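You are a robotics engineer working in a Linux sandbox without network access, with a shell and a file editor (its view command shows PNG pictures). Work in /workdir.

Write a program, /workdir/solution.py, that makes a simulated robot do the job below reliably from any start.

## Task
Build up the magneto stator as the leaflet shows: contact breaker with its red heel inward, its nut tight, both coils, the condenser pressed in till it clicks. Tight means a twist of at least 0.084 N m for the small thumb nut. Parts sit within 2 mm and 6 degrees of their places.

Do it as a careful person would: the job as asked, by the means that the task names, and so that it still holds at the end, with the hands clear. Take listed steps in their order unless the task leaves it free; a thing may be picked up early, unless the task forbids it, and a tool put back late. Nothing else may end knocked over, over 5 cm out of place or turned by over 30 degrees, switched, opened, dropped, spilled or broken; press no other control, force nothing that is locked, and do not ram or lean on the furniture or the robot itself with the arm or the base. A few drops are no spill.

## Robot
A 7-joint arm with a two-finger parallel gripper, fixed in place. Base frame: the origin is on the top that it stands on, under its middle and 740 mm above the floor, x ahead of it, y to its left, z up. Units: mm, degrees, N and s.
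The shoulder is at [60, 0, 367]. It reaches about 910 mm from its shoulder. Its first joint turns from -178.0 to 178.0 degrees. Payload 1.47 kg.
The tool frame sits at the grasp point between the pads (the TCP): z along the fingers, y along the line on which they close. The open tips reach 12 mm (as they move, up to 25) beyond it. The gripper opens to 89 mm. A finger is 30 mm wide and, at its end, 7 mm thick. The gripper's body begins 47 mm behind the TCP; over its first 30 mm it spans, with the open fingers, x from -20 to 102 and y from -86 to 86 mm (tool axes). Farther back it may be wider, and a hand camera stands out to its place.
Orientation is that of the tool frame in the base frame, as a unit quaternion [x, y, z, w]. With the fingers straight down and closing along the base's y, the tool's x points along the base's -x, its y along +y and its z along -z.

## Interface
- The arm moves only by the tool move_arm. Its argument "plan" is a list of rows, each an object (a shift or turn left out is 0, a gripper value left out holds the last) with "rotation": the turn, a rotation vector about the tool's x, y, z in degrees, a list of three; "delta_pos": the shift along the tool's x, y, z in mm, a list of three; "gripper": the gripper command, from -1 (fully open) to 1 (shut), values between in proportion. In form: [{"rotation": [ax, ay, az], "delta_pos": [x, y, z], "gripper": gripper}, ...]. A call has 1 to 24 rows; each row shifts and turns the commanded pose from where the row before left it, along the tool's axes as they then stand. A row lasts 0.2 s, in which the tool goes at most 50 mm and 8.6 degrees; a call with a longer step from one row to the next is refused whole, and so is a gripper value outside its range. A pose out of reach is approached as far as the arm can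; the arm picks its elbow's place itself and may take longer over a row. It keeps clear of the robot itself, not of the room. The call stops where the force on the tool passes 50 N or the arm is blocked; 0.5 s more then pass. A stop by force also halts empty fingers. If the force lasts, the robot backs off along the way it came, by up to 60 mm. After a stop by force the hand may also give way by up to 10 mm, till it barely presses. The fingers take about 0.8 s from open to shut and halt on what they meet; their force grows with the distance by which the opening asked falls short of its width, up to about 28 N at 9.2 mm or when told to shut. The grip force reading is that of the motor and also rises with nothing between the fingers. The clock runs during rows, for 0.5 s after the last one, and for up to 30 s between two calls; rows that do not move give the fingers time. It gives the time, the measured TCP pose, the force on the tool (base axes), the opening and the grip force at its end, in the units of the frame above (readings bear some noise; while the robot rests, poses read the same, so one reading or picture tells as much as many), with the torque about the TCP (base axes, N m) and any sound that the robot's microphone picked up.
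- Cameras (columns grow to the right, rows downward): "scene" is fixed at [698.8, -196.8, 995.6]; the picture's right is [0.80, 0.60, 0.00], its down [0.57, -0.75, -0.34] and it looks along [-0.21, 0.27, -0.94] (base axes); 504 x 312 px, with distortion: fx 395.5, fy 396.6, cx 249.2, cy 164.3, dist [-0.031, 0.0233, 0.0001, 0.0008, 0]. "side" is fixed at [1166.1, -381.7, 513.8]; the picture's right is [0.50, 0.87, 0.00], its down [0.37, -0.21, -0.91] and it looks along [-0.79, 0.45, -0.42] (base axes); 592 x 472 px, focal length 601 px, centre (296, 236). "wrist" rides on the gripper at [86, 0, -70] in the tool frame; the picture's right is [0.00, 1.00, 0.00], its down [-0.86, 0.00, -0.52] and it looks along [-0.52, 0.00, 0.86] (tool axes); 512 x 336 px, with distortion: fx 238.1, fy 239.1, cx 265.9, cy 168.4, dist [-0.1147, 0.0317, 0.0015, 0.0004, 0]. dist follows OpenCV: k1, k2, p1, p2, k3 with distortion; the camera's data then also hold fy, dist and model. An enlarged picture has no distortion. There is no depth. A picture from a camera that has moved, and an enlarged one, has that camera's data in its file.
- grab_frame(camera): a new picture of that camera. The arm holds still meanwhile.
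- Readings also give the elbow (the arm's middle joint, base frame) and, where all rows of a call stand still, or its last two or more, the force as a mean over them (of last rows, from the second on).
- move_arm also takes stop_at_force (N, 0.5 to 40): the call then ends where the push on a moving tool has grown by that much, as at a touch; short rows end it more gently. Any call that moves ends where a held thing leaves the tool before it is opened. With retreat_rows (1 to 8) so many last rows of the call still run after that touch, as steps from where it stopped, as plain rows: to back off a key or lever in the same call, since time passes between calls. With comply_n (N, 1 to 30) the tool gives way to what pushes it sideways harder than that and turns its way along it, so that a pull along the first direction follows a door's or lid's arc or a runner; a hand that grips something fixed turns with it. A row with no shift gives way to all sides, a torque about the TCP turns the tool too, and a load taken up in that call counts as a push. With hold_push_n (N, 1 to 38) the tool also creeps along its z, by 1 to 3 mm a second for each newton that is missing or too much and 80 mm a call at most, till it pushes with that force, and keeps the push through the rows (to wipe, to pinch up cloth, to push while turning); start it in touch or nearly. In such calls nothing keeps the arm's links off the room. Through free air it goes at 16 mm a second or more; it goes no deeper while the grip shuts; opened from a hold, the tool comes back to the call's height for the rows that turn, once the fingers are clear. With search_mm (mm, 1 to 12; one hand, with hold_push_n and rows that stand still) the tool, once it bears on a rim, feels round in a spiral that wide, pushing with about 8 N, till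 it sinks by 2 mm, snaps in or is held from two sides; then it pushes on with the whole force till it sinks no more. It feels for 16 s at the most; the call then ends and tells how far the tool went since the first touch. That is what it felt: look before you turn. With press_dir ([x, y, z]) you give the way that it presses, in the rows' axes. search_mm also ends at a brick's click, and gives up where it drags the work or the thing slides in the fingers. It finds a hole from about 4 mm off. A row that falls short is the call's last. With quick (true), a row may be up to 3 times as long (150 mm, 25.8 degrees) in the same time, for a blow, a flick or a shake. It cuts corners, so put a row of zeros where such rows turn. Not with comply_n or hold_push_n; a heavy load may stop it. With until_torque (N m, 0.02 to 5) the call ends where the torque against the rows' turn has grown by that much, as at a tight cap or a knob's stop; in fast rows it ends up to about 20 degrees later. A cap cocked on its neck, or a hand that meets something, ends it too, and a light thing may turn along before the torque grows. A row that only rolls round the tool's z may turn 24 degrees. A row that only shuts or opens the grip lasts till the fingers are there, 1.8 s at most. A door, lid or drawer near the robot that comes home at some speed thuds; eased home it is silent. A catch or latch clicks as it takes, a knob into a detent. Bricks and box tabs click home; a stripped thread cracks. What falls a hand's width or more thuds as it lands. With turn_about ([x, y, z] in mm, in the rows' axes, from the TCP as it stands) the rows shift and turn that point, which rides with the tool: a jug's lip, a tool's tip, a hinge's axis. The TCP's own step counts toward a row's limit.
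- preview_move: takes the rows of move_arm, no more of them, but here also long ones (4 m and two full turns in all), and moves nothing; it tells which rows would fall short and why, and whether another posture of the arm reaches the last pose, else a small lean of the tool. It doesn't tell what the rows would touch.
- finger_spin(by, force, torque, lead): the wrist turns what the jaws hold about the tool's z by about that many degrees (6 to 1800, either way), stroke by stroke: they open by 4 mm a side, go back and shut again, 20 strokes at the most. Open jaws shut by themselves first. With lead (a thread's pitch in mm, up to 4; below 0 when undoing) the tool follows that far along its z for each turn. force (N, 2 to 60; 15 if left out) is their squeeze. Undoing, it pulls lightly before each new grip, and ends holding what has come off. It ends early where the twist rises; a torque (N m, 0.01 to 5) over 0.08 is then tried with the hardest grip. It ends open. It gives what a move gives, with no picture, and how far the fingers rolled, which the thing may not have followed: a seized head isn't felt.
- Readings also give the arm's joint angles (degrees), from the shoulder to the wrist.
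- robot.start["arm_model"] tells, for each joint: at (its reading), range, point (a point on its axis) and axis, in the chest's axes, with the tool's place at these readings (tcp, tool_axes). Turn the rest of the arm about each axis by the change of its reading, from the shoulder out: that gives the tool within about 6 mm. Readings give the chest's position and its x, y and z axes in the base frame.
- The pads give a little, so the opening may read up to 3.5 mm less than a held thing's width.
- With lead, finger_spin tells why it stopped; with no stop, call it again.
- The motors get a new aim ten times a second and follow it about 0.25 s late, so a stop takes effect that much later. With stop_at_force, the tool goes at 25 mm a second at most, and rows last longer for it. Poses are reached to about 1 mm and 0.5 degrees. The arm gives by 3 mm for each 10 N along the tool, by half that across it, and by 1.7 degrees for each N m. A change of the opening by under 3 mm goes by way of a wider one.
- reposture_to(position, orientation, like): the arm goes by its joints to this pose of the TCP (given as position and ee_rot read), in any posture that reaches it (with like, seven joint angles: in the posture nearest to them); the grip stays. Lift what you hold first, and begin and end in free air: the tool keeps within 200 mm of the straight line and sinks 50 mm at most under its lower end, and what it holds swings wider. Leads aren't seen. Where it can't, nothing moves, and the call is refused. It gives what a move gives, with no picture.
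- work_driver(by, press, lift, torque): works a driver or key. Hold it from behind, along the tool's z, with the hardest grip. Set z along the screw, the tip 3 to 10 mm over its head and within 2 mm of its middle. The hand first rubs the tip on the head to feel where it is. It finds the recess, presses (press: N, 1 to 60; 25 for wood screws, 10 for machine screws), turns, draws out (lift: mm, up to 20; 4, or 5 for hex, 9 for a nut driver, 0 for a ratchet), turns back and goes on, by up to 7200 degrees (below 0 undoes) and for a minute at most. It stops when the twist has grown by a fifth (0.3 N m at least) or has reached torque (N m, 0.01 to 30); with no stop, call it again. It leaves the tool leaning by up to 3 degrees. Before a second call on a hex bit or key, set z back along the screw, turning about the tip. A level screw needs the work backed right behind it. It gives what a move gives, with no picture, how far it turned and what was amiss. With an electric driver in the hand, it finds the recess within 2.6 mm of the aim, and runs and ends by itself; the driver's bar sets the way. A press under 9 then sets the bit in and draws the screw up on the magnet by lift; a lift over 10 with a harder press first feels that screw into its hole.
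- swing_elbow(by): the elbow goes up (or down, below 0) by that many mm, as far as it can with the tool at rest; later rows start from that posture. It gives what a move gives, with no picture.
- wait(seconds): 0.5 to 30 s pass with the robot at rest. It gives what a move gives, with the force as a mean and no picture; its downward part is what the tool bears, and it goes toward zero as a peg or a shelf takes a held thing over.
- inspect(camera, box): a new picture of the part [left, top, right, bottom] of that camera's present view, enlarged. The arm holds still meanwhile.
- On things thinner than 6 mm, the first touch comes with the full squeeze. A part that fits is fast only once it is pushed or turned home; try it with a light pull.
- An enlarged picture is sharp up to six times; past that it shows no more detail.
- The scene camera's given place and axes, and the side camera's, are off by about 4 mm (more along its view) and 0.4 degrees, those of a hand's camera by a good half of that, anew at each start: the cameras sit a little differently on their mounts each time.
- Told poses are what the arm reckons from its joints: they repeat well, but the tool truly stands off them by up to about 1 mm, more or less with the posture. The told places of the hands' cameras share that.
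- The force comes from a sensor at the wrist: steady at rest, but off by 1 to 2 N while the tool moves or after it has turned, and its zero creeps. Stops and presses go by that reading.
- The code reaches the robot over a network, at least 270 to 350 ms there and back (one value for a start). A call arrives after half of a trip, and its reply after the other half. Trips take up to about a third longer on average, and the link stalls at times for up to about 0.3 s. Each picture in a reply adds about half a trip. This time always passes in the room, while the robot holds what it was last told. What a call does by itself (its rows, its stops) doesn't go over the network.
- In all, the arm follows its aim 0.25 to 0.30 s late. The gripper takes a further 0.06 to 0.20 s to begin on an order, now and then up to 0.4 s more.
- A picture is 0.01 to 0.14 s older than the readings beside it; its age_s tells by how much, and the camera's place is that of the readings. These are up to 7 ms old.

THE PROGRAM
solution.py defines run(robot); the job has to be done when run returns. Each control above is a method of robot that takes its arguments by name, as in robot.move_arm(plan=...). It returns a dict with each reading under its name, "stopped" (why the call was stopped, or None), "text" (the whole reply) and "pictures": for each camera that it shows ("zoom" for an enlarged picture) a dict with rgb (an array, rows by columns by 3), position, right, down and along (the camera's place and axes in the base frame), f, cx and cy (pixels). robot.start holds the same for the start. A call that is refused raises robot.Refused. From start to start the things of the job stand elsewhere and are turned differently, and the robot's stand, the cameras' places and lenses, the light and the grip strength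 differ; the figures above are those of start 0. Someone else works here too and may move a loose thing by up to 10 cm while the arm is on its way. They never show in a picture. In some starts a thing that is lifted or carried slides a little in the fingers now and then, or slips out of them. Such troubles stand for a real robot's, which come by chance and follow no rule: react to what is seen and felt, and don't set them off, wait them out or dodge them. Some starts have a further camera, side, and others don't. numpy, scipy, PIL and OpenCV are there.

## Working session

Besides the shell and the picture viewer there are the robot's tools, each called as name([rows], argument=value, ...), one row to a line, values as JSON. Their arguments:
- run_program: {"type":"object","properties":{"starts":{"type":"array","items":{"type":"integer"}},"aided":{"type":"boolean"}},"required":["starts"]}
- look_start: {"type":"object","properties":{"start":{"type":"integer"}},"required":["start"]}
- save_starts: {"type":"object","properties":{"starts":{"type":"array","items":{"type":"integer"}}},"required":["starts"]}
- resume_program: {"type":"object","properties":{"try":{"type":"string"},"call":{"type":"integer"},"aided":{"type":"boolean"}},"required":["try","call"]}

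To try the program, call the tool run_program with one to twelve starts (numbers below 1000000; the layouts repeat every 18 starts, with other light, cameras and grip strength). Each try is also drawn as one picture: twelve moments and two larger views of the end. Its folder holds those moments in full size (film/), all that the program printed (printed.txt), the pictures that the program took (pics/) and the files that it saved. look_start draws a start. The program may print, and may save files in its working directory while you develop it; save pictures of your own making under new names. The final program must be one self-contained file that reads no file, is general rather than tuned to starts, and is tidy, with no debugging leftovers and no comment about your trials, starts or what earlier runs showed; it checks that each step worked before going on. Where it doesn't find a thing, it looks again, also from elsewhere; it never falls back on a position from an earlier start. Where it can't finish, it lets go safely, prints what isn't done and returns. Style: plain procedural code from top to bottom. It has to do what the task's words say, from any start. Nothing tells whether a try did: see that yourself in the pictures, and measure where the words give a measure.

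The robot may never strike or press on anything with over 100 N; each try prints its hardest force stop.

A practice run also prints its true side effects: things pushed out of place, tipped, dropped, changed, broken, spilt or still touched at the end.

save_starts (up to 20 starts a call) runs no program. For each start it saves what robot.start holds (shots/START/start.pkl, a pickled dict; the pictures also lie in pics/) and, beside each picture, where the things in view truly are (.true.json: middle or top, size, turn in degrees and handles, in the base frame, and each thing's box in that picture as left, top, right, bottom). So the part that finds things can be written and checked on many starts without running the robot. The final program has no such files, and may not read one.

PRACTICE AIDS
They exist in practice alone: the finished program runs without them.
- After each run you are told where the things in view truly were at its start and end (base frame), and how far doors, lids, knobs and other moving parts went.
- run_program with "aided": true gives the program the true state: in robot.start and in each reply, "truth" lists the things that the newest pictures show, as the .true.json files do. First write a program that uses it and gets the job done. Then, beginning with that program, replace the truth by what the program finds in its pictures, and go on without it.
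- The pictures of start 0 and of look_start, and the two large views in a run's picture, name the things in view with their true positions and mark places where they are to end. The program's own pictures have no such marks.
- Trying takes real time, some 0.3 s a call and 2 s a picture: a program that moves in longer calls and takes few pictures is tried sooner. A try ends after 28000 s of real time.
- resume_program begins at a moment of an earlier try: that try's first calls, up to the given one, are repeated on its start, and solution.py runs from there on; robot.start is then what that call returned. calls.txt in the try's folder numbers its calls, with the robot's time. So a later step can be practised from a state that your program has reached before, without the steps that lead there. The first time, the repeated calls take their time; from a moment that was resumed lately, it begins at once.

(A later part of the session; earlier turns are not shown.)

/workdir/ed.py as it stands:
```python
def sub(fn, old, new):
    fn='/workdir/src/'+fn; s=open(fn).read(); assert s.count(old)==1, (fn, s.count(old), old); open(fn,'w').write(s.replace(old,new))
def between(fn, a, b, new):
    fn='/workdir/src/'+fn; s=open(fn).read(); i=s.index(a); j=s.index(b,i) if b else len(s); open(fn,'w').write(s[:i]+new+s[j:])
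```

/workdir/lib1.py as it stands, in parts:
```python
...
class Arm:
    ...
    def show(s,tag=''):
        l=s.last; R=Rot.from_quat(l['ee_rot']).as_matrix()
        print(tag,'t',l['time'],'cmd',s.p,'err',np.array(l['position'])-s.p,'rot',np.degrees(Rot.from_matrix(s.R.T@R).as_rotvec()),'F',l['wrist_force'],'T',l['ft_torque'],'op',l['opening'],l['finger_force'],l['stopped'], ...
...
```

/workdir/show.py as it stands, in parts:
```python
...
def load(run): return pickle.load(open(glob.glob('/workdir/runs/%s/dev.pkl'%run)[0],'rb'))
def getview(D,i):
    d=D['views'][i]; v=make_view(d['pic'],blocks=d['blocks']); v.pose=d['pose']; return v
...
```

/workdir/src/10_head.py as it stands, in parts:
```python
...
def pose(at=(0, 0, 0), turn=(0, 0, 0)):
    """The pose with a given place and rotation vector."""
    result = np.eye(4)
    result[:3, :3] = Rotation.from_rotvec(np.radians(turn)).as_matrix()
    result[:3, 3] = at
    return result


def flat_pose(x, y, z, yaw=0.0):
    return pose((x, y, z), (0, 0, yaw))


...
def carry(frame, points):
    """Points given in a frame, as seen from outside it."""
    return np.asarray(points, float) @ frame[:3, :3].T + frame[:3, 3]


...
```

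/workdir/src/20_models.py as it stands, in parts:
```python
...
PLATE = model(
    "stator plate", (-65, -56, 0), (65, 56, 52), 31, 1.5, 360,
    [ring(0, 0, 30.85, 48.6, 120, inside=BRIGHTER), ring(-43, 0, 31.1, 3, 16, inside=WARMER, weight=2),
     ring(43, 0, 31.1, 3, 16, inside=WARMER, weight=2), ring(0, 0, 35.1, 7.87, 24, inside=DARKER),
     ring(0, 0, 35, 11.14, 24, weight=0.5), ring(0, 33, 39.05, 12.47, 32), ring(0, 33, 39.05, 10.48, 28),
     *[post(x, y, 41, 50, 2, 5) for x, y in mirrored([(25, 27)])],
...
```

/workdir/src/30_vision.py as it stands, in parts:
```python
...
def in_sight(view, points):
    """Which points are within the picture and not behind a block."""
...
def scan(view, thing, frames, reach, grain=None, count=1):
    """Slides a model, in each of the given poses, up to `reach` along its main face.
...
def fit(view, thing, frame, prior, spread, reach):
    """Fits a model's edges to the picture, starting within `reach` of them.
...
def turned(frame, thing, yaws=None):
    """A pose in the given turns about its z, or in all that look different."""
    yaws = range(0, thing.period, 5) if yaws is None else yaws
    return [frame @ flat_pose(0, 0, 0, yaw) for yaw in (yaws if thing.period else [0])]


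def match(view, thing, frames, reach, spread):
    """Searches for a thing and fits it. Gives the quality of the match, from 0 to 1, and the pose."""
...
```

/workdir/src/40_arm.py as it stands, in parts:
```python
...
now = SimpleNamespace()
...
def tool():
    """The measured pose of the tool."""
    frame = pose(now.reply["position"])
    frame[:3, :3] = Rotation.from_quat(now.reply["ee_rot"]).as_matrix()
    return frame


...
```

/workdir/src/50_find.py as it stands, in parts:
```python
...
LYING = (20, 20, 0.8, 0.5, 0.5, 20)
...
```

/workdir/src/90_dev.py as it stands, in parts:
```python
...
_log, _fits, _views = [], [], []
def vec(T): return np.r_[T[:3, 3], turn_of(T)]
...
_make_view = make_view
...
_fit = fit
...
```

```bash
cd /workdir && cat src/60_job.py
```

```text
# ---------------------------------------------------------------- picking up

CARRYING = 78


def ways_to_hold(thing):
    """Grips as (strain, proper, width, the tool's pose in the thing's axes). A proper grip serves for putting
    the part on or, if it has fallen, for righting it. With the others it can only be moved to a freer place."""
    def reaching(frame, width, depth=0, aside=0):
        return frame @ DOWN @ pose((aside, 0, depth - tip_reach(width)))

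    if thing.turn:
        leans = [(0, pose(turn=(0, thing.lean, 0)) @ flat_pose(0, 0, 0, 180 * (2 * thing.lean > thing.turn)))]
    else:
        leans = [(max(1.4 * pitch, -pitch) + 2.5 * abs(roll), flat_pose(0, 0, 0, yaw) @ pose(turn=(roll, pitch, 0)))
                 for yaw, pitch, roll in product(range(0, 360, 180 if thing.period else 15), range(-28, 29, 4),
                                                 range(-15, 16, 5) if thing.period else [0])]
    ways = []
    for strain, lean in leans:
        grip = reaching(pose(thing.grip) @ lean, thing.width)
        ways.append((strain, True, thing.width, raised(grip, max(0, 2.5 - lowest_finger(grip, thing.width + 12)))))
    waist = (*(thing.low + thing.high)[:2] / 2, 0.65 * thing.top)
    for yaw, pitch, aside, depth in product(range(0, 360, 90 if thing.period else 30), (0, 20, -20, -40),
                                            (0, 7, -7, 12, -12, 15, -15)[:7 if thing.period else 5], (2, 4, 9)):
        width = (thing.high - thing.low)[0 if yaw % 180 else 1]
        if width < 40:
            grip = reaching(pose(waist, (0, 0, yaw)) @ pose(turn=(0, pitch, 0)), width, depth, aside)
            ways.append((85 + abs(pitch) / 2 + aside ** 2 / 8 - 2 * depth, False, width, grip))
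    return ways


def effort(at, above, hand, load, boxes):
    """How hard it is for the hand to go between two poses with a load: little room, or an awkward posture."""
    cost = 75 * crowding(np.vstack([carry(at, hand), carry(above, hand), carry(above, load)]), boxes)
    postures = [posture(frame) for frame in (at, above)] if cost < 400 else [None]
    if any(joints is None for joints in postures):
        return np.inf
    cost += sum(np.clip(12 - 2 * joints[5], 0, 30) + max(0, 70 - joints[3]) / 2 for joints in postures)
    return cost + abs(postures[0][6] - now.reply["joint angles"][6]) / 90


def plan_grip(part):
    """The best grip on a part as it lies: a proper one if there is room for it, and upright if it can be."""
    thing, where = now.lies[part.name]
    boxes, load = obstacles(part.name, finely=True), box_points(thing.low, thing.high, 8)
    ways = [(strain + extra, proper, width + spare, frame, grip)
            for strain, proper, width, grip in ways_to_hold(thing) for extra, spare in ((0, 12), (25, 6))
            for frame in turned(where, thing, range(0, 360, thing.period or 360))]
    best = SimpleNamespace(cost=np.inf, final=False)
    for strain, proper, opening, frame, grip in sorted(ways, key=lambda way: way[0]):
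        if strain >= best.cost:
            break
        at, final = frame @ grip, proper and thing is part
        above = lifted(at, max(CARRYING - frame[2, 3], 45))
        cost = strain + effort(at, above, hand_points(opening), carry(inv(grip), load), boxes)
        cost += 80 * sum(alike(at, failed, 7, 22) for failed in now.failed_grips)
        if cost < best.cost and not (final and part.period and posture(seat_of(part) @ grip) is None):
            frame = frame if thing.period else flat_pose(*frame[:3, 3], yaw_of(at))
            best = SimpleNamespace(cost=cost, at=at, above=above, opening=opening, thing=thing, where=frame,
                                   final=final, turn=thing.turn * proper)
    note("grip", part.name, best.cost, best.cost < 999 and (round(tilt_of(best.at @ DOWN)), best.final, best.turn, best.opening, posture(best.at).round()))
    return best


def find_grip(part):
    """Measures a part and its neighbours from over it, or searches for it. Gives the grip to take."""
    set_fingers(60)
    if known(part):
        grip = plan_grip(part)
        for _ in range(4):
            if not grip.final:
                break
            travel(grip.above)
            view = look("wrist", part, lies(part), 75)
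            for other, place in known_parts():
                if other is not part and known(other) and norm(place[:2, 3] - lies(part)[:2, 3]) < 90:
                    spot(view, other, turned(place, other), 22)
            if not (spot(view, part, turned(lies(part), part), 25) and measure_part(part)):
                break
            before, grip = grip, plan_grip(part)
            if alike(before.at, grip.at, 8, 10):
                return grip
        lose(part, lies(part))
    search_for(part)
    return plan_grip(part)


def seen_in_hand(view, part, expected, just_gripped):
    """The pose of a held part. Gripping may shift it sideways; later it may sink and tilt between the pads."""
    pivot = flat_pose(0, 0, part.top - 4)
    slid = [expected @ pivot @ pose((0, 0, drop), (0, pitch, 0)) @ inv(pivot)
            for drop in (0, -1.2, -2.4, -3.6, -5, -6.5, 1.2, 2.4) for pitch in (0, -4, 4, -9, 9, -15, 15)]
    likely = ([expected], 2.5, (1.5, 1, 0.4, 1.5, 0.7, 1.5)) if just_gripped else (slid, 1, (0.3, 0.5, 2, 1, 2, 0.7))
    best = (0.0, expected)
    for frames, reach, spread in (likely, (slid, 8, (2, 1, 3, 1.5, 5, 1.5))):
        frame = scan(view, part, frames, reach, part.grain / 2)[0][1]
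        for _ in range(2):
            share, frame = fit(view, part, frame, expected, spread, part.grain)
        if share > best[0] + 0.08:
            best = (share, frame)
        if share > 0.6:
            break
    return best


def check_hold(just_gripped=False):
    """Makes sure that the part is still held, and measures how it sits in the fingers."""
    part, in_hand = now.held
    expected = tool() @ in_hand
    if abs(now.reply["opening"] - part.width) > 3:
        raise Trouble(f"the {part.name} is not in the fingers")
    share, frame = seen_in_hand(look("wrist", part, expected, 4), part, expected, just_gripped)
    note("held", part.name, share, vec(inv(expected) @ frame))
    if share < GOOD:
        raise Trouble(f"the {part.name} sits badly in the fingers")
    now.held = (part, inv(tool()) @ frame)


def take(grip):
    """Goes down from over a thing, grips it and lifts it."""
    thing = grip.thing
    if not alike(now.aim, grip.above, 10, 12):
        travel(grip.above)
    lose(thing, grip.where)
    now.failed_grips.append(grip.at)
    set_fingers(grip.opening)
    if not (glide(grip.above) and glide(grip.at, 5, stop_at_force=8)):
        glide(grip.above, 10)
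        raise Trouble(f"something is in the way of gripping the {thing.name}")
    if set_fingers(0) < 5:
        set_fingers(grip.opening)
        raise Trouble(f"the fingers have missed the {thing.name}")
    now.held = (thing, inv(tool()) @ grip.where)
    if grip.final:
        check_hold(just_gripped=True)
    now.failed_grips.pop()
    glide(grip.above, 12)


def let_go():
    """Opens the fingers a little and lifts them clear."""
    set_fingers(now.reply["opening"] + 6.5)
    now.held = None
    glide(lifted(now.aim, 45), 15)


def set_down(turn=0):
    """Sets the held thing down on a free place of a board, with its +x turned up by `turn`."""
    thing, in_hand = now.held
    tipped = pose(turn=(0, -turn, 0))
    corners = carry(tipped, box_corners(thing.low, thing.high))
    tipped = pose((*-corners[:, :2].mean(0), -corners[:, 2].min())) @ tipped
    hand, load = hand_points(now.reply["opening"] + 7), carry(in_hand, box_points(thing.low, thing.high, 8))
    boxes, room = obstacles(thing.name), box_points((-45, -45, 3), (45, 45, 10), 6)
    _, _, width, next_grip = min(ways_to_hold(thing), key=lambda way: way[0])
    places = [board @ flat_pose(x, y, BOARD_TOP) for board in now.boards for x, y in product((-60, -30, 0, 30, 60), (-45, 0, 45))]
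    places = [(norm(place[:2, 3] - tool()[:2, 3]) / 30 + 10 * crowding(carry(place, room), boxes), place) for place in places]
    best = (300, None, None)
    for (strain, place), yaw in product(sorted(places, key=lambda entry: entry[0]), range(0, 360, 30)):
        if strain >= best[0]:
            break
        where = place @ flat_pose(0, 0, 0, yaw) @ tipped
        at, again = where @ inv(in_hand), where @ next_grip if not turn else flat_pose(*where[:2, 3], 50, yaw) @ DOWN
        cost = strain + norm(turn_of(inv(now.aim) @ at)) / 30 + effort(at, lifted(at, CARRYING - BOARD_TOP), hand, load, boxes)
        if cost < best[0]:
            cost += effort(again, lifted(again, CARRYING - BOARD_TOP), hand_points(width + 12), hand[:1], boxes)
            best = min(best, (cost, at, where), key=lambda entry: entry[0])
    _, at, where = best
    if at is None:
        raise Trouble(f"there is no place to set the {thing.name} down")
    note("set_down", thing.name, turn, best[0], vec(where), posture(at))
    travel(lifted(at, CARRYING - BOARD_TOP))
    if glide(raised(at, 12), 8, stop_at_force=6):
        glide(raised(at, -8), 1, stop_at_force=3)
    lose(thing, where)
    let_go()


def drag_clear(part):
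    """Draws a part that is too hemmed in for a grip away from its neighbours, with the finger tips pressed on it."""
    thing, where = now.lies[part.name]
    boxes, hand, best = obstacles(part.name, finely=True), hand_points(0), (300, None, None)
    body, room = (carry(where, box_points(thing.low + (-rim, -rim, 4), thing.high + (rim, rim, 0), 4)) for rim in (-1, 12))
    top = carry(where, (*(thing.low + thing.high)[:2] / 2, thing.high[2]))
    for yaw in range(0, 360, 30):
        frame = flat_pose(*top, yaw)
        strain = 20 * crowding(body + 4 * frame[:3, 0], boxes) + 3 * crowding(room + 16 * frame[:3, 0], boxes)
        for ahead, aside, flip in product((0, 5, 10), (0, 4, -4), (0, 180)):
            at = frame @ flat_pose(ahead, aside, tip_reach(0), flip) @ DOWN
            pull = pose((26 - 1.7 * ahead) * frame[:3, 0])
            cost = strain + 2 * (ahead + abs(aside)) + 20 * sum(alike(at, failed, 3, 10) for failed in now.failed_grips)
            if cost < best[0]:
                best = min(best, (cost + effort(at, pull @ at, hand, hand[:1], boxes), at, pull), key=lambda entry: entry[0])
    _, at, pull = best
    note("drag", part.name, best[0], at is not None and (vec(inv(where) @ at), pull[:2, 3]))
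    if at is None:
        return
    set_fingers(0)
    travel(raised(at, CARRYING - where[2, 3]))
    lose(part, where)
    now.failed_grips.append(at)
    if glide(raised(at, 6), 8, stop_at_force=6):
        glide(raised(at, -4), 1, stop_at_force=3)
        glide(pull @ now.aim, 2, hold_push_n=4)
    now.aim = tool()
    glide(raised(now.aim, CARRYING - where[2, 3]), 10)


def pick_up(part):
    """Takes a part into the grip for putting it on. First rights it, or moves it to a freer place, if need be."""
    for attempt in range(9):
        grip = find_grip(part)
        if grip.cost > 170 + 20 * attempt:
            drag_clear(part)
            continue
        if part.name in HOLDERS:
            now.holders.setdefault(part.name, (flat_pose(*grip.where[:2, 3], TABLE), (0, 0, 0), (0, 0, RAILS), HOLDERS[part.name], 2))
        take(grip)
        if grip.final:
            return check_hold()
        set_down(grip.turn)
    raise Trouble(f"the {part.name} cannot be got into a good grip")


def get_clear():
    """Frees the hand after a trouble: notes what it has lost, rises, and sets down what it still holds."""
    if now.held and now.reply["opening"] < 5:
        thing, now.held = now.held[0], None
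        lose(thing, pose((now.lost_near[thing.name][:3, 3] + tool()[:3, 3]) / 2))
        set_fingers(30)
    if not now.held and now.reply["finger_force"] > 5 and now.reply["opening"] > 5:
        set_fingers(now.reply["opening"] + 6.5)
    if not glide(lifted(now.aim, 115 - now.aim[2, 3]), 10):
        command("swing_elbow", by=150)
        glide(lifted(now.aim, 115 - now.aim[2, 3]), 10)
    if now.held:
        set_down()


# ---------------------------------------------------------------- putting on

NUT_TWIST = 0.09
NUT_PITCH = 0.7


def over_seat(height):
    """The pose of the tool that has the held part `height` over its seat."""
    part, in_hand = now.held
    return raised(seat_of(part), height) @ flat_pose(0, 0, 0, now.seat_yaw) @ inv(in_hand)


def off_seat():
    """How far the held part is from its seat, along the base's axes."""
    part, in_hand = now.held
    return (tool() @ in_hand)[:3, 3] - seat_of(part)[:3, 3]


def bring(part):
    """Carries the held part to just over its seat, and measures it and the plate there."""
    high = CARRYING - part.seat[2, 3]
    for _ in range(5):
        for now.seat_yaw in (0,) if part.period else (0, 180, 90, 270):
            if posture(over_seat(high)) is not None:
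                break
        travel(over_seat(high))
        check_hold()
        if measure_plate() and norm(off_seat()[:2]) < 12 and norm(turn_of(inv(now.aim) @ over_seat(high))) < 25:
            free = glide(over_seat(high)) and glide(over_seat(part.entry + 5), 5, stop_at_force=6)
            check_hold()
            if free and spot(look("wrist", PLATE, lies(PLATE), 3), PLATE, [lies(PLATE)], 3, 0.36):
                return
            glide(raised(now.aim, high - off_seat()[2]), 8)
    raise Trouble(f"the {part.name} cannot be brought over its seat")


def slip_on(part, trim):
    """Lowers the held part onto its pins, or into its socket, giving way to what it meets.

    Ends where it bears with its push, or where the fingers would come too near the plate.
    """
    lowest = part.floor + lies(PLATE)[2, 3] - lowest_finger(over_seat(0), part.width)
    aside, trim = trim, np.r_[trim, 0.0]
    for height in part.entry + np.array([4, 3, 2, 1.3, 0.7]):
        glide(pose(trim) @ over_seat(height), 1, stop_at_force=part.push)
        trim[:2] -= 0.5 * (off_seat()[:2] - aside)
        note("AL", height, off_seat(), now.reply["wrist_force"])
    rest = np.array(now.reply["wrist_force"])
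    for height in np.r_[np.arange(part.entry - 0.3, part.entry - 6, -1), np.arange(part.entry - 7, -8, -2)]:
        free = glide(pose(trim) @ over_seat(height), 0.5 if height > part.entry - 6 else 1, stop_at_force=part.push)
        force = now.reply["wrist_force"] - rest
        trim[:2] += np.clip(force[:2] / 8, -0.4, 0.4) * (norm(force[:2]) > 0.7)
        note("ST", height, off_seat(), force, trim, free)
        if off_seat()[2] < lowest + 1 or force[2] > part.push or not free:
            break
    glide(raised(now.aim, max(0, tool()[2, 3] - now.aim[2, 3] - 0.3)))


def put_on(part):
    """Puts the held part on its seat, far enough down to stay there, and lets go of it."""
    for aside in ((0, 0), (0, 0), *circle(0.9, 4)):
        bring(part)
        slip_on(part, np.array(aside))
        before, snapped = now.held, part is CONDENSER and now.clicked
        if not snapped:
            check_hold()
        note("on", part.name, off_seat(), tilt_of(tool() @ now.held[1]), now.clicked)
        if snapped or off_seat()[2] < part.caught and norm(off_seat()[:2]) < 2.5:
            now.placed.add(part.name)
            return let_go()
        now.held = before
        glide(raised(now.aim, CARRYING - (tool() @ now.held[1])[2, 3]), 5)
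    raise Trouble(f"the {part.name} does not go on")


def height_on_seat(part):
    """How high a part stands over its seat, by its picture, or None if it is not to be seen there."""
    seat = seat_of(part)
    view = look("wrist", part, raised(seat, 3), 4)
    tries = [fit(view, part, start, start, (0.4, 0.4, 2, 1, 1, 1), part.grain)
             for start in (raised(seat, height) for height in np.arange(0, part.caught + 1, 2))]
    share, frame = max(tries, key=lambda found: found[0])
    note("height", part.name, share, vec(inv(seat) @ frame), [round(t[0], 2) for t in tries])
    return frame[2, 3] - seat[2, 3] if share > 0.42 else None


def upright_over(part, height):
    """The upright pose of the tool, nearest in turn to the present one, with its tips `height` over a seat."""
    seat = seat_of(part)
    half_turns = round((yaw_of(now.aim) - yaw_of(seat)) / 180)
    return seat @ flat_pose(0, 0, height + tip_reach(0), 180 * half_turns) @ DOWN


def press_on(part):
    """Presses on a part with the finger tips. Gives how high over its seat it then stands."""
    touch = upright_over(part, part.high[2])
    set_fingers(6 if part is BREAKER else 0)
    travel(raised(touch, 30))
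    glide(raised(touch, part.caught + 1), 5, stop_at_force=8)
    glide(raised(touch, -0.3 * part.push), 1, stop_at_force=part.push + 4)
    height = tool()[2, 3] - touch[2, 3]
    note("pressed", part.name, height, now.reply["wrist_force"])
    glide(raised(now.aim, 45 - height), 15)
    set_fingers(60)
    return height


def grip_nut(height, yaw):
    """Brings the open fingers round the nut, which stands that high on its stud. Tells whether they are there."""
    return glide(flat_pose(*upright_over(NUT, max(height, 0) + 13.5)[:3, 3], yaw) @ DOWN, 2, stop_at_force=5)


def tighten():
    """Works the seated nut on in slow strokes with the hardest grip. Gives the highest twist that it bore."""
    borne, strokes_since = 0.0, 0
    for _ in range(30):
        twist = max(borne + 0.01, NUT_TWIST)
        grip_nut(0, yaw_of(now.aim) + max(0, now.reply["joint angles"][6] - 20))
        set_fingers(0)
        command("move_arm", plan=[{}] * 4, comply_n=1)
        if "torque" in (command("move_arm", plan=[{"rotation": [0, 0, 2]}] * 24, until_torque=twist)["stopped"] or ""):
            borne = twist
        now.aim = tool()
        set_fingers(NUT.width + 8)
        strokes_since += borne > 0
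        if borne > 0.145 or strokes_since == 16:
            break
    note("tight", borne, strokes_since, now.reply["joint angles"])
    return borne


def screw_down(height):
    """Turns the nut, which stands that high on its stud, till it is down and tight. Tells whether it is."""
    set_fingers(NUT.width + 8)
    travel(upright_over(NUT, 35))
    for _ in range(6):
        if height is None or not grip_nut(height, yaw_of(now.aim)):
            return False
        turn = np.clip(height / NUT_PITCH * 360 + 300, 450, 1800)
        stopped = command("finger_spin", by=float(turn), force=30, torque=0.12, lead=NUT_PITCH)["stopped"]
        command("wait", seconds=0.5)
        now.aim = tool()
        set_fingers(NUT.width + 8)
        before, height = height, height_on_seat(NUT)
        if height is not None and height < 1 and (stopped or before < 1):
            tight = tighten() >= NUT_TWIST
            glide(raised(now.aim, 45), 15)
            return tight
    return False


def mount(part):
    """Takes a part from wherever it is to its seat and makes it fast there."""
    if part.name not in now.placed:
        pick_up(part)
        put_on(part)
    else:
        set_fingers(60)
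        travel(upright_over(part, 75))
    if not measure_plate():
        raise Trouble("the plate has moved")
    height = height_on_seat(part)
    if height is None:
        lose(part, seat_of(part))
        raise Trouble(f"the {part.name} has come off its seat")
    if part is NUT:
        home = screw_down(height)
    elif part is CONDENSER:
        home = now.clicked and height < 1.5 or press_on(part) < 1.5 and now.clicked
    else:
        home = part is BREAKER and height < 1 or press_on(part) < 1.5
    if not home:
        raise Trouble(f"the {part.name} is not fast on its seat")
    now.done.add(part.name)


# ---------------------------------------------------------------- the job

def left_to_do():
    return [part for part in PARTS if part.name not in now.done or part is CONDENSER and not now.clicked]


def take_bearings():
    glide(raised(now.aim, max(0, 340 - now.aim[2, 3])))
    survey([PLATE, LEAFLET, *PARTS])
    if not known(PLATE):
        raise Trouble("the stator plate is not to be seen")
    travel(vantage(*lies(PLATE)[:2, 3], 340, -120))
    calibrate()


def run(robot):
    vars(now).clear()
    now.robot, now.reply, now.arm = robot, robot.start, robot.start["arm_model"]
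    now.chest = pose(robot.start["chest position"])
    now.shoulder = carry(now.chest, now.arm["point"][0])
    now.aim, now.held, now.placed, now.done, now.clicked = tool(), None, set(), set(), False
    now.lies, now.lost_near, now.boards, now.holders, now.failed_grips = {}, {}, [], {}, []
    now.lenses = {camera: make_view(robot.start["pictures"][camera]) for camera in ("scene", "wrist")}
    now.camera, now.mounting, now.offset, now.calibrated = inv(tool()) @ now.lenses["wrist"].pose, np.eye(4), np.zeros(3), False

    troubles = []
    while left_to_do() and len(troubles) < 12:
        try:
            if troubles:
                get_clear()
            if not now.calibrated:
                take_bearings()
            while left_to_do():
                mount(left_to_do()[0])
        except Trouble as trouble:
            note("TROUBLE", trouble)
            troubles.append(trouble)
    try:
        get_clear()
        glide(raised(now.aim, 80))
    except Trouble as trouble:
        print(f"The hand may not be clear: {trouble}.")
    if left_to_do():
        print(f"Not done: {', '.join(part.name for part in left_to_do())} ({troubles[-1]}).")
```

```bash
cd /workdir && cat src/90_dev.py src/97_drop.py; cat show.py pics.py lg.sh ed.py; ls runs
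```

```text
# ================================================================ development only
import pickle as _pickle, time as _time, traceback as _tb, re as _re
np.set_printoptions(precision=2, suppress=True, linewidth=200)
_log, _fits, _views = [], [], []
def vec(T): return np.r_[T[:3, 3], turn_of(T)]
def note(*a): _log.append('[v%d] ' % (len(_views) - 1) + ' '.join('%.2f' % v if isinstance(v, float) else str(v) for v in a))
_command = command
def command(name, **k):
    if len(_log) > 4000: raise RuntimeError('dev: too long')
    r = _command(name, **k)
    extra = ' / '.join(l for l in r['text'].split('\n') if not _re.match(r'(time|position|ee_rot|wrist_force|ft_torque|opening|finger_force|joint angles|elbow|chest \w+|truth|joints allow.*|mean force|stopped.*):', l))[:420]
    _log.append('  > %s%s t%.0f p%s F%s Tz%s op%.1f/%.0f %s %s' % (name[:6], len(k.get('plan', '')) or '', r['time'], r['position'], r['wrist_force'], r['ft_torque'][2], r['opening'], r['finger_force'], r['stopped'] or '', extra))
    return r
_make_view = make_view
def make_view(picture, *a, **k):
    v = _make_view(picture, *a, **k); v.index = len(_views)
    _views.append(dict(pic=picture, view=v, blocks=v.blocks, tool=tool(), held=now.held and (now.held[0].name, now.held[1]), opening=now.reply['opening'], truth=now.reply.get('truth')))
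    return v
_fit = fit
def fit(view, thing, frame, prior, *a):
    r = _fit(view, thing, frame, prior, *a); _fits.append((view.index, thing.name, r[1], r[0], prior)); return r
_run = run
def run(robot):
    t0 = _time.process_time(); w0 = _time.time()
    try: _run(robot)
    except Exception: _log.append(_tb.format_exc()); print(_tb.format_exc()[-500:])
    for d in _views: d['pose'] = d.pop('view').pose
    open('dev.txt', 'w').write('\n'.join(_log) + '\ncpu %.1f wall %.0f\n' % (_time.process_time() - t0, _time.time() - w0)); _pickle.dump(dict(views=_views, fits=_fits), open('dev.pkl', 'wb'))
_get_clear = get_clear
def get_clear():
    _get_clear()
    if left_to_do():
        look("scene"); look("wrist")
        note("TRUTH", [(t['name'][:9], t['centre'], t['yaw'], t['tilt']) for t in now.reply.get('truth') or [] if 'stator' not in t['name']])

_rng = None
def truth_of(part):
    for t in now.reply.get('truth') or []:
        if part.name in t['name']: return t
def drop(part):
    """Lets the held part fall at a random point of the carry."""
    global _rng
    _rng = _rng or np.random.default_rng(int(abs(lies(PLATE)[0, 3]) * 1000))
    now.seat_yaw = 0
    goal = over_seat(CARRYING - part.seat[2, 3]); start = now.aim
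    if (part is NUT or part is BREAKER) and _rng.random() < 0.75:
        mid = pose((goal[:3, 3] - start[:3, 3]) * _rng.uniform(0, 0.7)) @ start
        for yaw in _rng.permutation([0, 90, 180, 270]):
            at = flat_pose(*mid[:2, 3], 110 + 30 * (part is BREAKER), yaw) @ pose(turn=(0, -(55 if part is NUT else 80), 0)) @ DOWN
            j = posture(at)
            if j is not None and j[5] > 10 and crowding(carry(at, hand_points(40)), obstacles()) == 0:
                travel(at); now.held = None; set_fingers(part.width + 12); command('wait', seconds=1)
                travel(vantage(*at[:2, 3], 150, 0)); return
    way, turn = goal[:3, 3] - start[:3, 3], turn_of(inv(start) @ goal)
    count = int(np.ceil(norm(way) / 24)); turn = turn * min(1, 7 * count / norm(turn))
    rows = [{"delta_pos": ((start @ pose(turn=turn * i / count))[:3, :3].T @ way / count).tolist(), "rotation": (turn / count).tolist()} for i in range(count)]
    k = int(_rng.integers(0, count - 1))
    rows[k]['gripper'] = 1 - 2 * (part.width + 8) / FULLY_OPEN
    now.held = None
    command('move_arm', plan=rows[:min(k + 4, 24)]); command('wait', seconds=1); now.aim = tool()
_pick_up, _dropped = pick_up, set()
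def pick_up(part):
    _pick_up(part)
    if part.name not in _dropped:
        _dropped.add(part.name); held = now.held; drop(part); set_fingers(0); now.held = held
        raise Trouble('dev drop')
_examine = examine
def examine(part, near):
    r = _examine(part, near); command('wait', seconds=0.5); t = truth_of(part)
    note('IS', part.name, t and (t['centre'], t['yaw'], t['tilt']), r and carry(lies(part), (now.lies[part.name][0].low + now.lies[part.name][0].high) / 2))
    return r
_mount = mount
def mount(part):
    if part is NUT and part.name in _dropped and QUICK:
        pick_up(part); put_on(part); now.done.add(part.name)
    else: _mount(part)
QUICK = True
# show.py run fit-indices... : draws fits of a run
import sys
from dev import *
MOD={m.name:m for m in (PLATE,BREAKER,NUT,CONDENSER,IGNITION,LIGHTING,BOARD,LEAFLET)}
def load(run): return pickle.load(open(glob.glob('/workdir/runs/%s/dev.pkl'%run)[0],'rb'))
def getview(D,i):
    d=D['views'][i]; v=make_view(d['pic'],blocks=d['blocks']); v.pose=d['pose']; return v
if __name__=='__main__':
    D=load(sys.argv[1]); ims=[]
    for a in sys.argv[2:]:
        if ':' in a: r,a=a.split(':'); D=load(r)
        if a[0]=='v': ims.append(draw(getview(D,int(a[1:])),[],1,a)); continue
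        best={}
        for i,n,T,q,_ in D['fits']:
            if i==int(a) and q>=best.get(n,(0,))[0]: best[n]=(q,T)
        ims.append(draw(getview(D,int(a)),[(MOD[n],T) for n,(q,T) in best.items()],1,a+' '+' '.join('%s %.2f'%(n[:6],q) for n,(q,T) in best.items())))
    sheet(ims,3)
# pics.py RUN:n ... -> my/a.png
import sys,glob,cv2
from dev import sheet
ims=[]
for a in sys.argv[1:]:
    if ':' in a: r,a=a.split(':')
    im=cv2.imread(glob.glob('runs/%s/pics/%03d_*.png'%(r,int(a)))[0]); cv2.putText(im,r[4:]+' '+a,(3,14),0,.45,(255,0,255),1); ims.append(im)
sheet(ims,3)
#!/bin/bash
# lg.sh RUN : recovery-related lines
grep -hE "TROUBLE|\] (grip|drag|examine|IS|set_down|sighting|BOARD)|Error|^cpu" runs/$1/dev.txt | sed -E 's/np.float(32|64)//g; s/ +/ /g' | uniq | cut -c1-${2:-150}
def sub(fn, old, new):
    fn='/workdir/src/'+fn; s=open(fn).read(); assert s.count(old)==1, (fn, s.count(old), old); open(fn,'w').write(s.replace(old,new))
def between(fn, a, b, new):
    fn='/workdir/src/'+fn; s=open(fn).read(); i=s.index(a); j=s.index(b,i) if b else len(s); open(fn,'w').write(s[:i]+new+s[j:])
002_start0
003_start0
004_start0
005_start0
006_start0
006_start1
006_start10
006_start11
006_start2
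006_start3
006_start4
006_start5
006_start6
006_start7
006_start8
006_start9
007_start12
007_start13
007_start14
007_start15
007_start16
007_start17
008_start4
009_start4
010_start0
010_start13
010_start14
010_start2
010_start5
010_start8
011_start14
011_start18
011_start20
011_start21
011_start23
011_start25
011_start26
011_start28
011_start31
011_start33
011_start34
011_start35
012_start36
012_start37
012_start39
012_start40
012_start42
012_start43
012_start45
012_start46
012_start47
012_start48
012_start51
012_start52
013_start47
014_start51
015_start47
016_start47
017_start47
018_start47
019_start51
020_start0
020_start1
020_start10
020_start11
020_start12
020_start15
020_start2
020_start3
020_start4
020_start6
020_start7
020_start9
021_start0
021_start1
021_start15
021_start4
022_start0
023_start0
024_start0
024_start1
024_start10
024_start15
024_start4
024_start6
```

```bash
cd /workdir && cp -r src my/src_025 && python3 - <<'E'
from ed import *
between('90_dev.py','_make_view = make_view','_fit = fit','''_make_view = make_view
_last = [None]
def _settle():
    if _last[0] is not None: _views[-1]['pose'] = _last[0].pose
def make_view(picture, *a, **k):
    _settle(); v = _last[0] = _make_view(picture, *a, **k); v.index = len(_views)
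    pic = dict(picture); pic['png'] = cv2.imencode('.png', np.asarray(pic.pop('rgb'), np.uint8))[1] if len(_views) < 600 else None
    _views.append(dict(pic=pic, blocks=v.blocks, tool=tool(), held=now.held and (now.held[0].name, now.held[1]), opening=now.reply['opening'], truth=now.reply.get('truth')))
    if len(_views) % 25 == 0: open('dev.txt', 'w').write('\\n'.join(_log))
    return v
''')
sub('90_dev.py',"r = _fit(view, thing, frame, prior, *a); _fits.append((view.index, thing.name, r[1], r[0], prior)); return r","r = _fit(view, thing, frame, prior, *a)\n    if len(_fits) < 30000: _fits.append((view.index, thing.name, r[1], r[0], prior))\n    return r")
sub('90_dev.py',"    for d in _views: d['pose'] = d.pop('view').pose\n","    _settle()\n")
E
python3 - <<'E'
import re
s=open('/workdir/show.py').read()
s=s.replace("d=D['views'][i]; v=make_view(d['pic'],blocks=d['blocks'])","d=D['views'][i]\n    if 'rgb' not in d['pic']: d['pic']['rgb']=cv2.imdecode(d['pic']['png'],1)\n    v=make_view(d['pic'],blocks=d['blocks'])")
open('/workdir/show.py','w').write(s)
E
cat dev.py; grep -nE "v17[0-9]|v18[0-9]|v19[0-9]|v20[0-9]" runs/024_start15/dev.txt | grep -v "ST \|AL " | cut -c1-170 | head -70
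```

```text
import glob,pickle,time,cv2,numpy as np
from truth import *
for f in sorted(glob.glob('/workdir/src/[1-8]*.py')): exec(compile(open(f).read(),f,'exec'))
np.set_printoptions(precision=2,suppress=True,linewidth=170)
NAMES={'stator plate':PLATE,'contact breaker':BREAKER,'small thumb nut':NUT,'condenser':CONDENSER,'ignition coil':IGNITION,'lighting coil':LIGHTING}
def true_pose(t):
    n=t['name']; c=t['centre']; z=t['foot_top_z'][0]
    if 'coil' in n: return flat_pose(c[0],c[1],z,t['yaw']+90)@flat_pose(0,3,0)
    if n=='contact breaker': return flat_pose(c[0],c[1],z,t['yaw'])@flat_pose(0,-4,0)
    return flat_pose(c[0],c[1],z,t['yaw'])
def draw(view,items,k=1,txt=''):
    im=cv2.resize(np.clip(view.rgb,0,255).astype(np.uint8)[...,::-1].copy(),None,fx=k,fy=k,interpolation=cv2.INTER_CUBIC)
    for thing,T in items:
        p,t=placed_edges(view,facing_camera(view,thing.all_edges,T),T); s=in_sight(view,p); f=slice(None)
        for u,ok in zip((project(view,p[f])+.5)*k-.5,s[f]):
            if abs(u).max()<5000: cv2.circle(im,tuple(int(v) for v in np.round(u*8)),6,(0,255,0) if ok else (0,0,255),-1,cv2.LINE_AA,3)
    cv2.putText(im,txt,(3,14),0,.45,(255,0,255),1); return im
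def sheet(ims,cols,name='my/a.png'):
    h=max(i.shape[0] for i in ims); w=max(i.shape[1] for i in ims); o=[]
    for i in ims: z=np.zeros((h,w,3),np.uint8); z[:i.shape[0],:i.shape[1]]=i; o.append(z)
    while len(o)%cols: o.append(0*o[0])
    cv2.imwrite(name,np.vstack([np.hstack(o[i:i+cols]) for i in range(0,len(o),cols)]))
def vec(T): return np.r_[T[:3,3],turn_of(T)]
636:[v170] TRUTH [('ignition ', [494.0, 33.0, 42.0], -79.0, 180), ('lighting ', [518.0, 168.0, 10.0], 57.0, 0), ('contact b', [515.0, 66.0, 36.0], 100.0, 0), ('small thu'
640:[v172] sighting wrist 0 0.60 0.65 [520.   167.06  10.     0.     0.   145.  ]
641:[v173] sighting wrist 0 0.32 0.65 [ 568.    156.26   10.     -0.     -0.   -175.  ]
648:[v176] identify lighting coil [(0, 0.86), (0, 0.53), (0, 0.86), (0, 0.53), (1, 0.45), (1, 0.45), (1, 0.45), (1, 0.45), (2, 0.44), (2, 0.44), (2, 0.4), (2, 0.4)]
649:[v176] examine lighting coil 0 0.86 [515.93 165.8    0.04   0.     0.   146.73]
650:[v177] spot stator plate 120 0.47 [488.75  61.15   0.03  -0.13   0.19 100.9 ]
652:[v177] IS lighting coil ([518.0, 168.0, 10.0], 57.0, 0) [517.58 168.31  10.04]
653:[v177] grip lighting coil 7.14 (0, True, 0, 32, array([  20.,   36.,    0.,  123.,    0.,   21., -127.]))
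660:[v178] held lighting coil 0.91 [-0.17  0.43  0.07  0.36 -0.38  0.04]
662:[v179] held lighting coil 0.84 [-0.01  0.17  0.22 -0.07  0.11 -0.01]
663:[v179] TROUBLE no clear way
665:[v179] set_down lighting coil 0 3.80 [621.33 150.06  20.     0.01  -0.   142.49] [  15.     45.45    0.    100.06    0.08   34.2  -127.45]
672:[v181] TRUTH [('ignition ', [494.0, 33.0, 42.0], -79.0, 180), ('lighting ', [624.0, 152.0, 30.0], 52.0, 0), ('contact b', [515.0, 66.0, 36.0], 100.0, 0), ('small thu'
676:[v183] sighting wrist 0 0.52 0.57 [618.93 150.06  10.     0.     0.   145.  ]
683:[v186] identify lighting coil [(0, 0.79), (0, 0.51), (0, 0.79), (0, 0.51), (1, 0.43), (1, 0.43), (1, 0.44), (1, 0.44), (2, 0.46), (2, 0.46), (2, 0.46), (2, 0.46)]
684:[v186] examine lighting coil 0 0.79 [621.68 150.19  19.94   0.     0.   142.56]
685:[v187] spot stator plate 120 0.66 [488.59  60.78   0.11   0.11   0.01 100.99]
687:[v187] IS lighting coil ([624.0, 152.0, 30.0], 52.0, 0) [623.5  152.57  29.94]
688:[v187] grip lighting coil 0.09 (0, True, 0, 32, array([  15.,   46.,    0.,  100.,    0.,   35., -128.]))
695:[v188] held lighting coil 0.84 [ 0.08 -0.21 -0.06  0.44 -0.3   0.48]
697:[v189] held lighting coil 0.86 [ 0.01  0.09  0.64  0.42 -0.27  0.02]
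700:[v190] held lighting coil 0.93 [-0.11  0.1   0.14  0.18 -0.16 -0.07]
701:[v191] spot stator plate 6 0.61 [488.78  61.25  -0.13   0.01   0.42 100.78]
704:[v192] held lighting coil 0.91 [-0.1   0.29 -0.27  0.01  0.11  0.02]
705:[v193] spot stator plate 3 0.22 [483.27  60.36  -0.35  -0.44   0.22 100.22]
709:[v194] held lighting coil 0.95 [-0.01 -0.54 -0.21 -0.09  0.06 -0.01]
710:[v195] spot stator plate 6 0.28 [481.94  60.09  -0.16  -0.48   0.39 100.73]
711:[v197] spot stator plate 10 0.63 [488.52  61.38   0.06  -0.     0.36 100.83]
714:[v198] held lighting coil 0.94 [-0.    0.02 -0.02  0.07 -0.   -0.01]
715:[v199] spot stator plate 6 0.42 [487.34  61.07   0.19  -0.05  -0.15 100.88]
718:[v200] held lighting coil 0.93 [ 0.08  0.11 -0.15 -0.2   0.2  -0.06]
719:[v201] spot stator plate 3 0.25 [483.66  60.76   0.38  -0.16  -0.08  98.27]
723:[v202] held lighting coil 0.93 [ 0.02  0.15  0.28  0.12 -0.3   0.07]
724:[v203] spot stator plate 6 0.62 [488.68  61.28  -0.08  -0.05   0.36 100.83]
727:[v204] held lighting coil 0.95 [-0.   -0.29 -0.65 -0.1   0.12 -0.07]
728:[v205] spot stator plate 3 0.27 [484.14  60.35  -0.22  -0.18   0.13 100.6 ]
732:[v206] held lighting coil 0.93 [-0.07  0.12  0.66  0.05 -0.1   0.03]
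733:[v207] spot stator plate 6 0.62 [488.68  61.33  -0.09  -0.     0.38 100.77]
736:[v208] held lighting coil 0.94 [-0.   -0.15  0.09 -0.11  0.21 -0.02]
737:[v209] spot stator plate 3 0.21 [483.03  60.63  -0.28  -0.14   0.02  98.78]
739:[v209] TROUBLE the lighting coil cannot be brought over its seat
741:[v209] set_down lighting coil 0 4.87 [ 612.85   59.64   20.     -0.01    0.01 -157.59] [  5.94  41.93   0.   106.52   1.43  31.56 162.43]
```

```bash
cd /workdir && python3 show.py 024_start15 191 193 195 199 201 203
```

```text
(no output)
```

View /workdir/my/a.png

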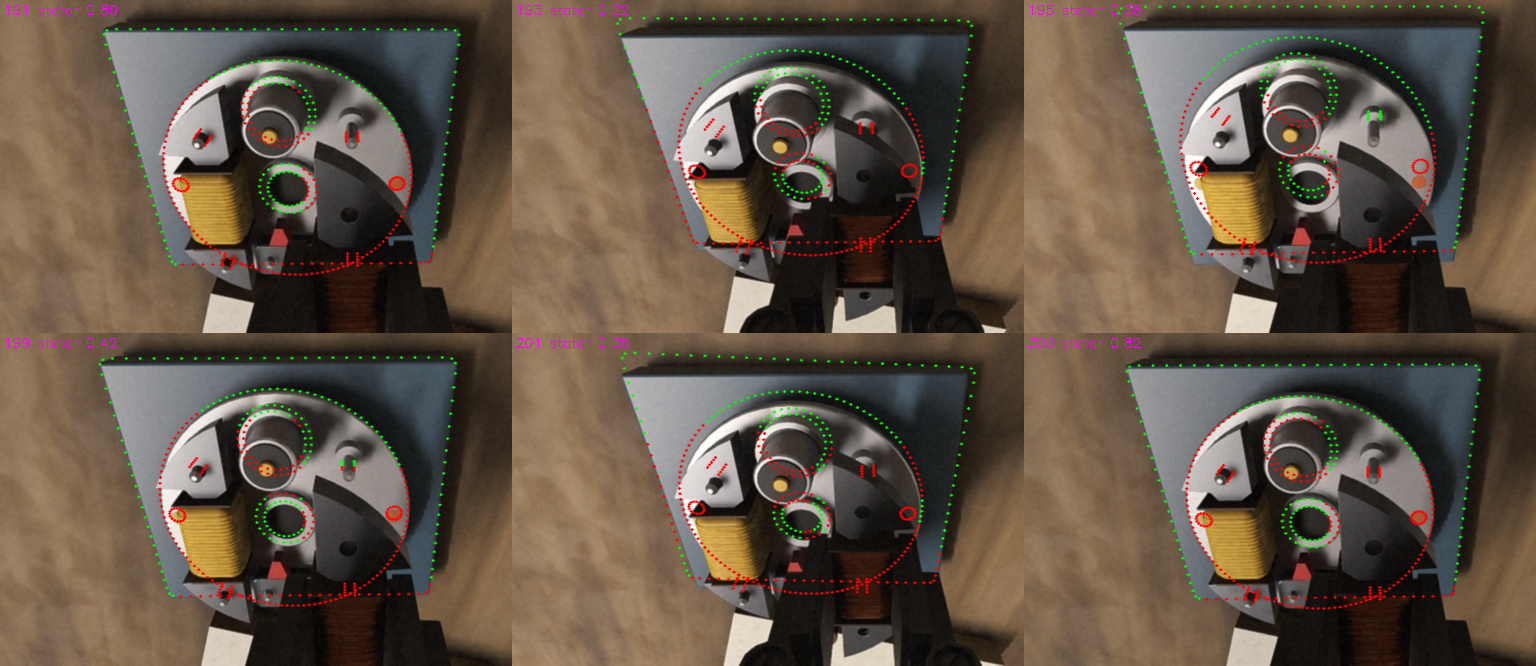

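```bash
cd /workdir && python3 - <<'E'
from ed import *
between('30_vision.py','def match(view',None,'''def match(view, thing, frames, reach, spread):
    """Searches for a thing and fits it. Gives the quality of the match, from 0 to 1, and the pose."""
    starts = scan(view, thing, frames[:1], 0) if reach < 8 else []
    for score, rough in scan(view, thing, frames, reach, count=1 + 2 * (reach > 40)):
        closer = scan(view, thing, turned(rough, thing, (0, -1, 1, -2, 2, -3, 3)), 2 * thing.grain, thing.grain / 2.5)
        starts.append((score, closer[0][1]))
    best = (0.0, frames[0])
    for score, start in starts:
        share, frame = fit(view, thing, start, start, spread, thing.grain / 2)
        visible = in_sight(view, carry(frame, thing.all_edges[:, :3])).mean()
        quality = min(share, score / max(visible, 0.3))
        if quality > best[0]:
            best = (quality, frame)
    return best
''')
E
cat t11.py | head -30; cat > t12.py <<'E'
from show import *
D=load('024_start15')
last=flat_pose(488.7,61.25,0,100.8)
for i in (191,193,195,199,201,203,205,207,209):
    v=getview(D,i)
    for off in ((0,0),(0.7,0),(-0.7,0.7)):
        q,f=match(v,PLATE,[pose((*off,0))@last],3,LYING); print(i,round(q,2),vec(f)[[0,1,5]],end=' | ')
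    print()
E
python3 t12.py; sed -n 653,666p runs/024_start15/dev.txt | cut -c1-200
```

```text
from t10 import *
import dev
dev.note=lambda *a:print(*a)
def setup(plate,boards,leaf):
    now.lies,now.placed,now.holders,now.failed_grips,now.held={},set(),{},[],None
    now.reply={'joint angles':[0]*7,'opening':60}; remember(PLATE,flat_pose(*plate)); remember(LEAFLET,flat_pose(*leaf)); now.boards=[flat_pose(*b) for b in boards]
class Stop(Exception): pass
def stop(*a): raise Stop
dev.set_fingers=stop
for name,args,part,ri,at in (('s4',((517,103,0,-75),[(708,90,0,3),(276,87,0,-20)],(431,250,0,0)),CONDENSER,1,(588.5,42.7,0,-176)),('s15',((466,131,0,101),[(257,86,0,16),(678,99,0,-8)],(449,250,0,-3)),NUT,1,(424.6,199.8,0,-8.7)),('s1',((453,218,0,8),[(245,239,0,17),(690,257,0,5)],(520,430,0,-10)),BREAKER,2,(381.2,197.8,0,-7.8))):
    setup(*args); now.lies[part.name]=(part.rests[ri],flat_pose(*at)); t=time.process_time(); g=plan_grip(part); print('  t',time.process_time()-t); t=time.process_time()
    try: drag_clear(part)
    except Stop: pass
    print('  t',time.process_time()-t)
191 0.6 [488.79  61.25 100.78] | 191 0.59 [488.77  61.25 100.77] | 191 0.57 [488.77  61.25 100.77] | 
193 0.54 [488.34  61.2  100.83] | 193 0.51 [488.34  61.2  100.83] | 193 0.5 [488.34  61.2  100.82] | 
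195 0.6 [488.56  61.3  100.8 ] | 195 0.56 [488.56  61.3  100.8 ] | 195 0.59 [488.56  61.3  100.8 ] | 
199 0.59 [488.6   61.35 100.84] | 199 0.58 [488.6   61.35 100.84] | 199 0.59 [488.6   61.35 100.84] | 
201 0.48 [488.3   61.4  100.81] | 201 0.57 [488.3  61.4 100.8] | 201 0.56 [488.3  61.4 100.8] | 
203 0.58 [488.69  61.28 100.83] | 203 0.61 [488.69  61.28 100.83] | 203 0.61 [488.69  61.28 100.83] | 
205 0.48 [488.49  61.25 100.77] | 205 0.45 [488.49  61.25 100.77] | 205 0.49 [488.49  61.25 100.77] | 
207 0.58 [488.68  61.33 100.77] | 207 0.58 [488.68  61.33 100.77] | 207 0.58 [488.68  61.33 100.77] | 
209 0.48 [488.43  61.22 100.77] | 209 0.46 [488.43  61.22 100.77] | 209 0.55 [488.43  61.22 100.77] | 
[v177] grip lighting coil 7.14 (0, True, 0, 32, array([  20.,   36.,    0.,  123.,    0.,   21., -127.]))
  > repost t1028 p[516.0, 166.1, 109.7] F[0.0, -0.2, 0.1] Tz0.03 op60.0/0  
  > wait t1030 p[515.7, 165.9, 109.6] F[-0.1, -0.3, -0.1] Tz0.03 op60.0/0  
  > move_a3 t1032 p[515.7, 165.9, 109.6] F[0.1, -0.3, 0.1] Tz0.03 op31.9/0  
  > move_a1 t1033 p[515.7, 165.9, 109.6] F[0.1, -0.5, -0.1] Tz0.03 op31.9/0  
  > move_a16 t1037 p[515.9, 165.7, 30.8] F[-0.2, 0.1, 0.2] Tz0.0 op31.9/0  
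  > move_a3 t1038 p[515.7, 165.6, 30.8] F[-0.2, 0.1, 0.5] Tz0.0 op20.0/28  
[v178] held lighting coil 0.91 [-0.17  0.43  0.07  0.36 -0.38  0.04]
  > move_a7 t1041 p[516.4, 165.9, 108.8] F[-0.2, -0.1, -1.2] Tz-0.01 op20.0/28  
[v179] held lighting coil 0.84 [-0.01  0.17  0.22 -0.07  0.11 -0.01]
[v179] TROUBLE no clear way
  > move_a1 t1043 p[515.3, 165.3, 114.2] F[-0.4, 0.0, -1.2] Tz-0.01 op20.0/27  
[v179] set_down lighting coil 0 3.80 [621.33 150.06  20.     0.01  -0.   142.49] [  15.     45.45    0.    100.06    0.08   34.2  -127.45]
  > repost t1045 p[620.9, 150.4, 108.6] F[-0.2, 0.0, -1.1] Tz0.0 op20.0/28  
```

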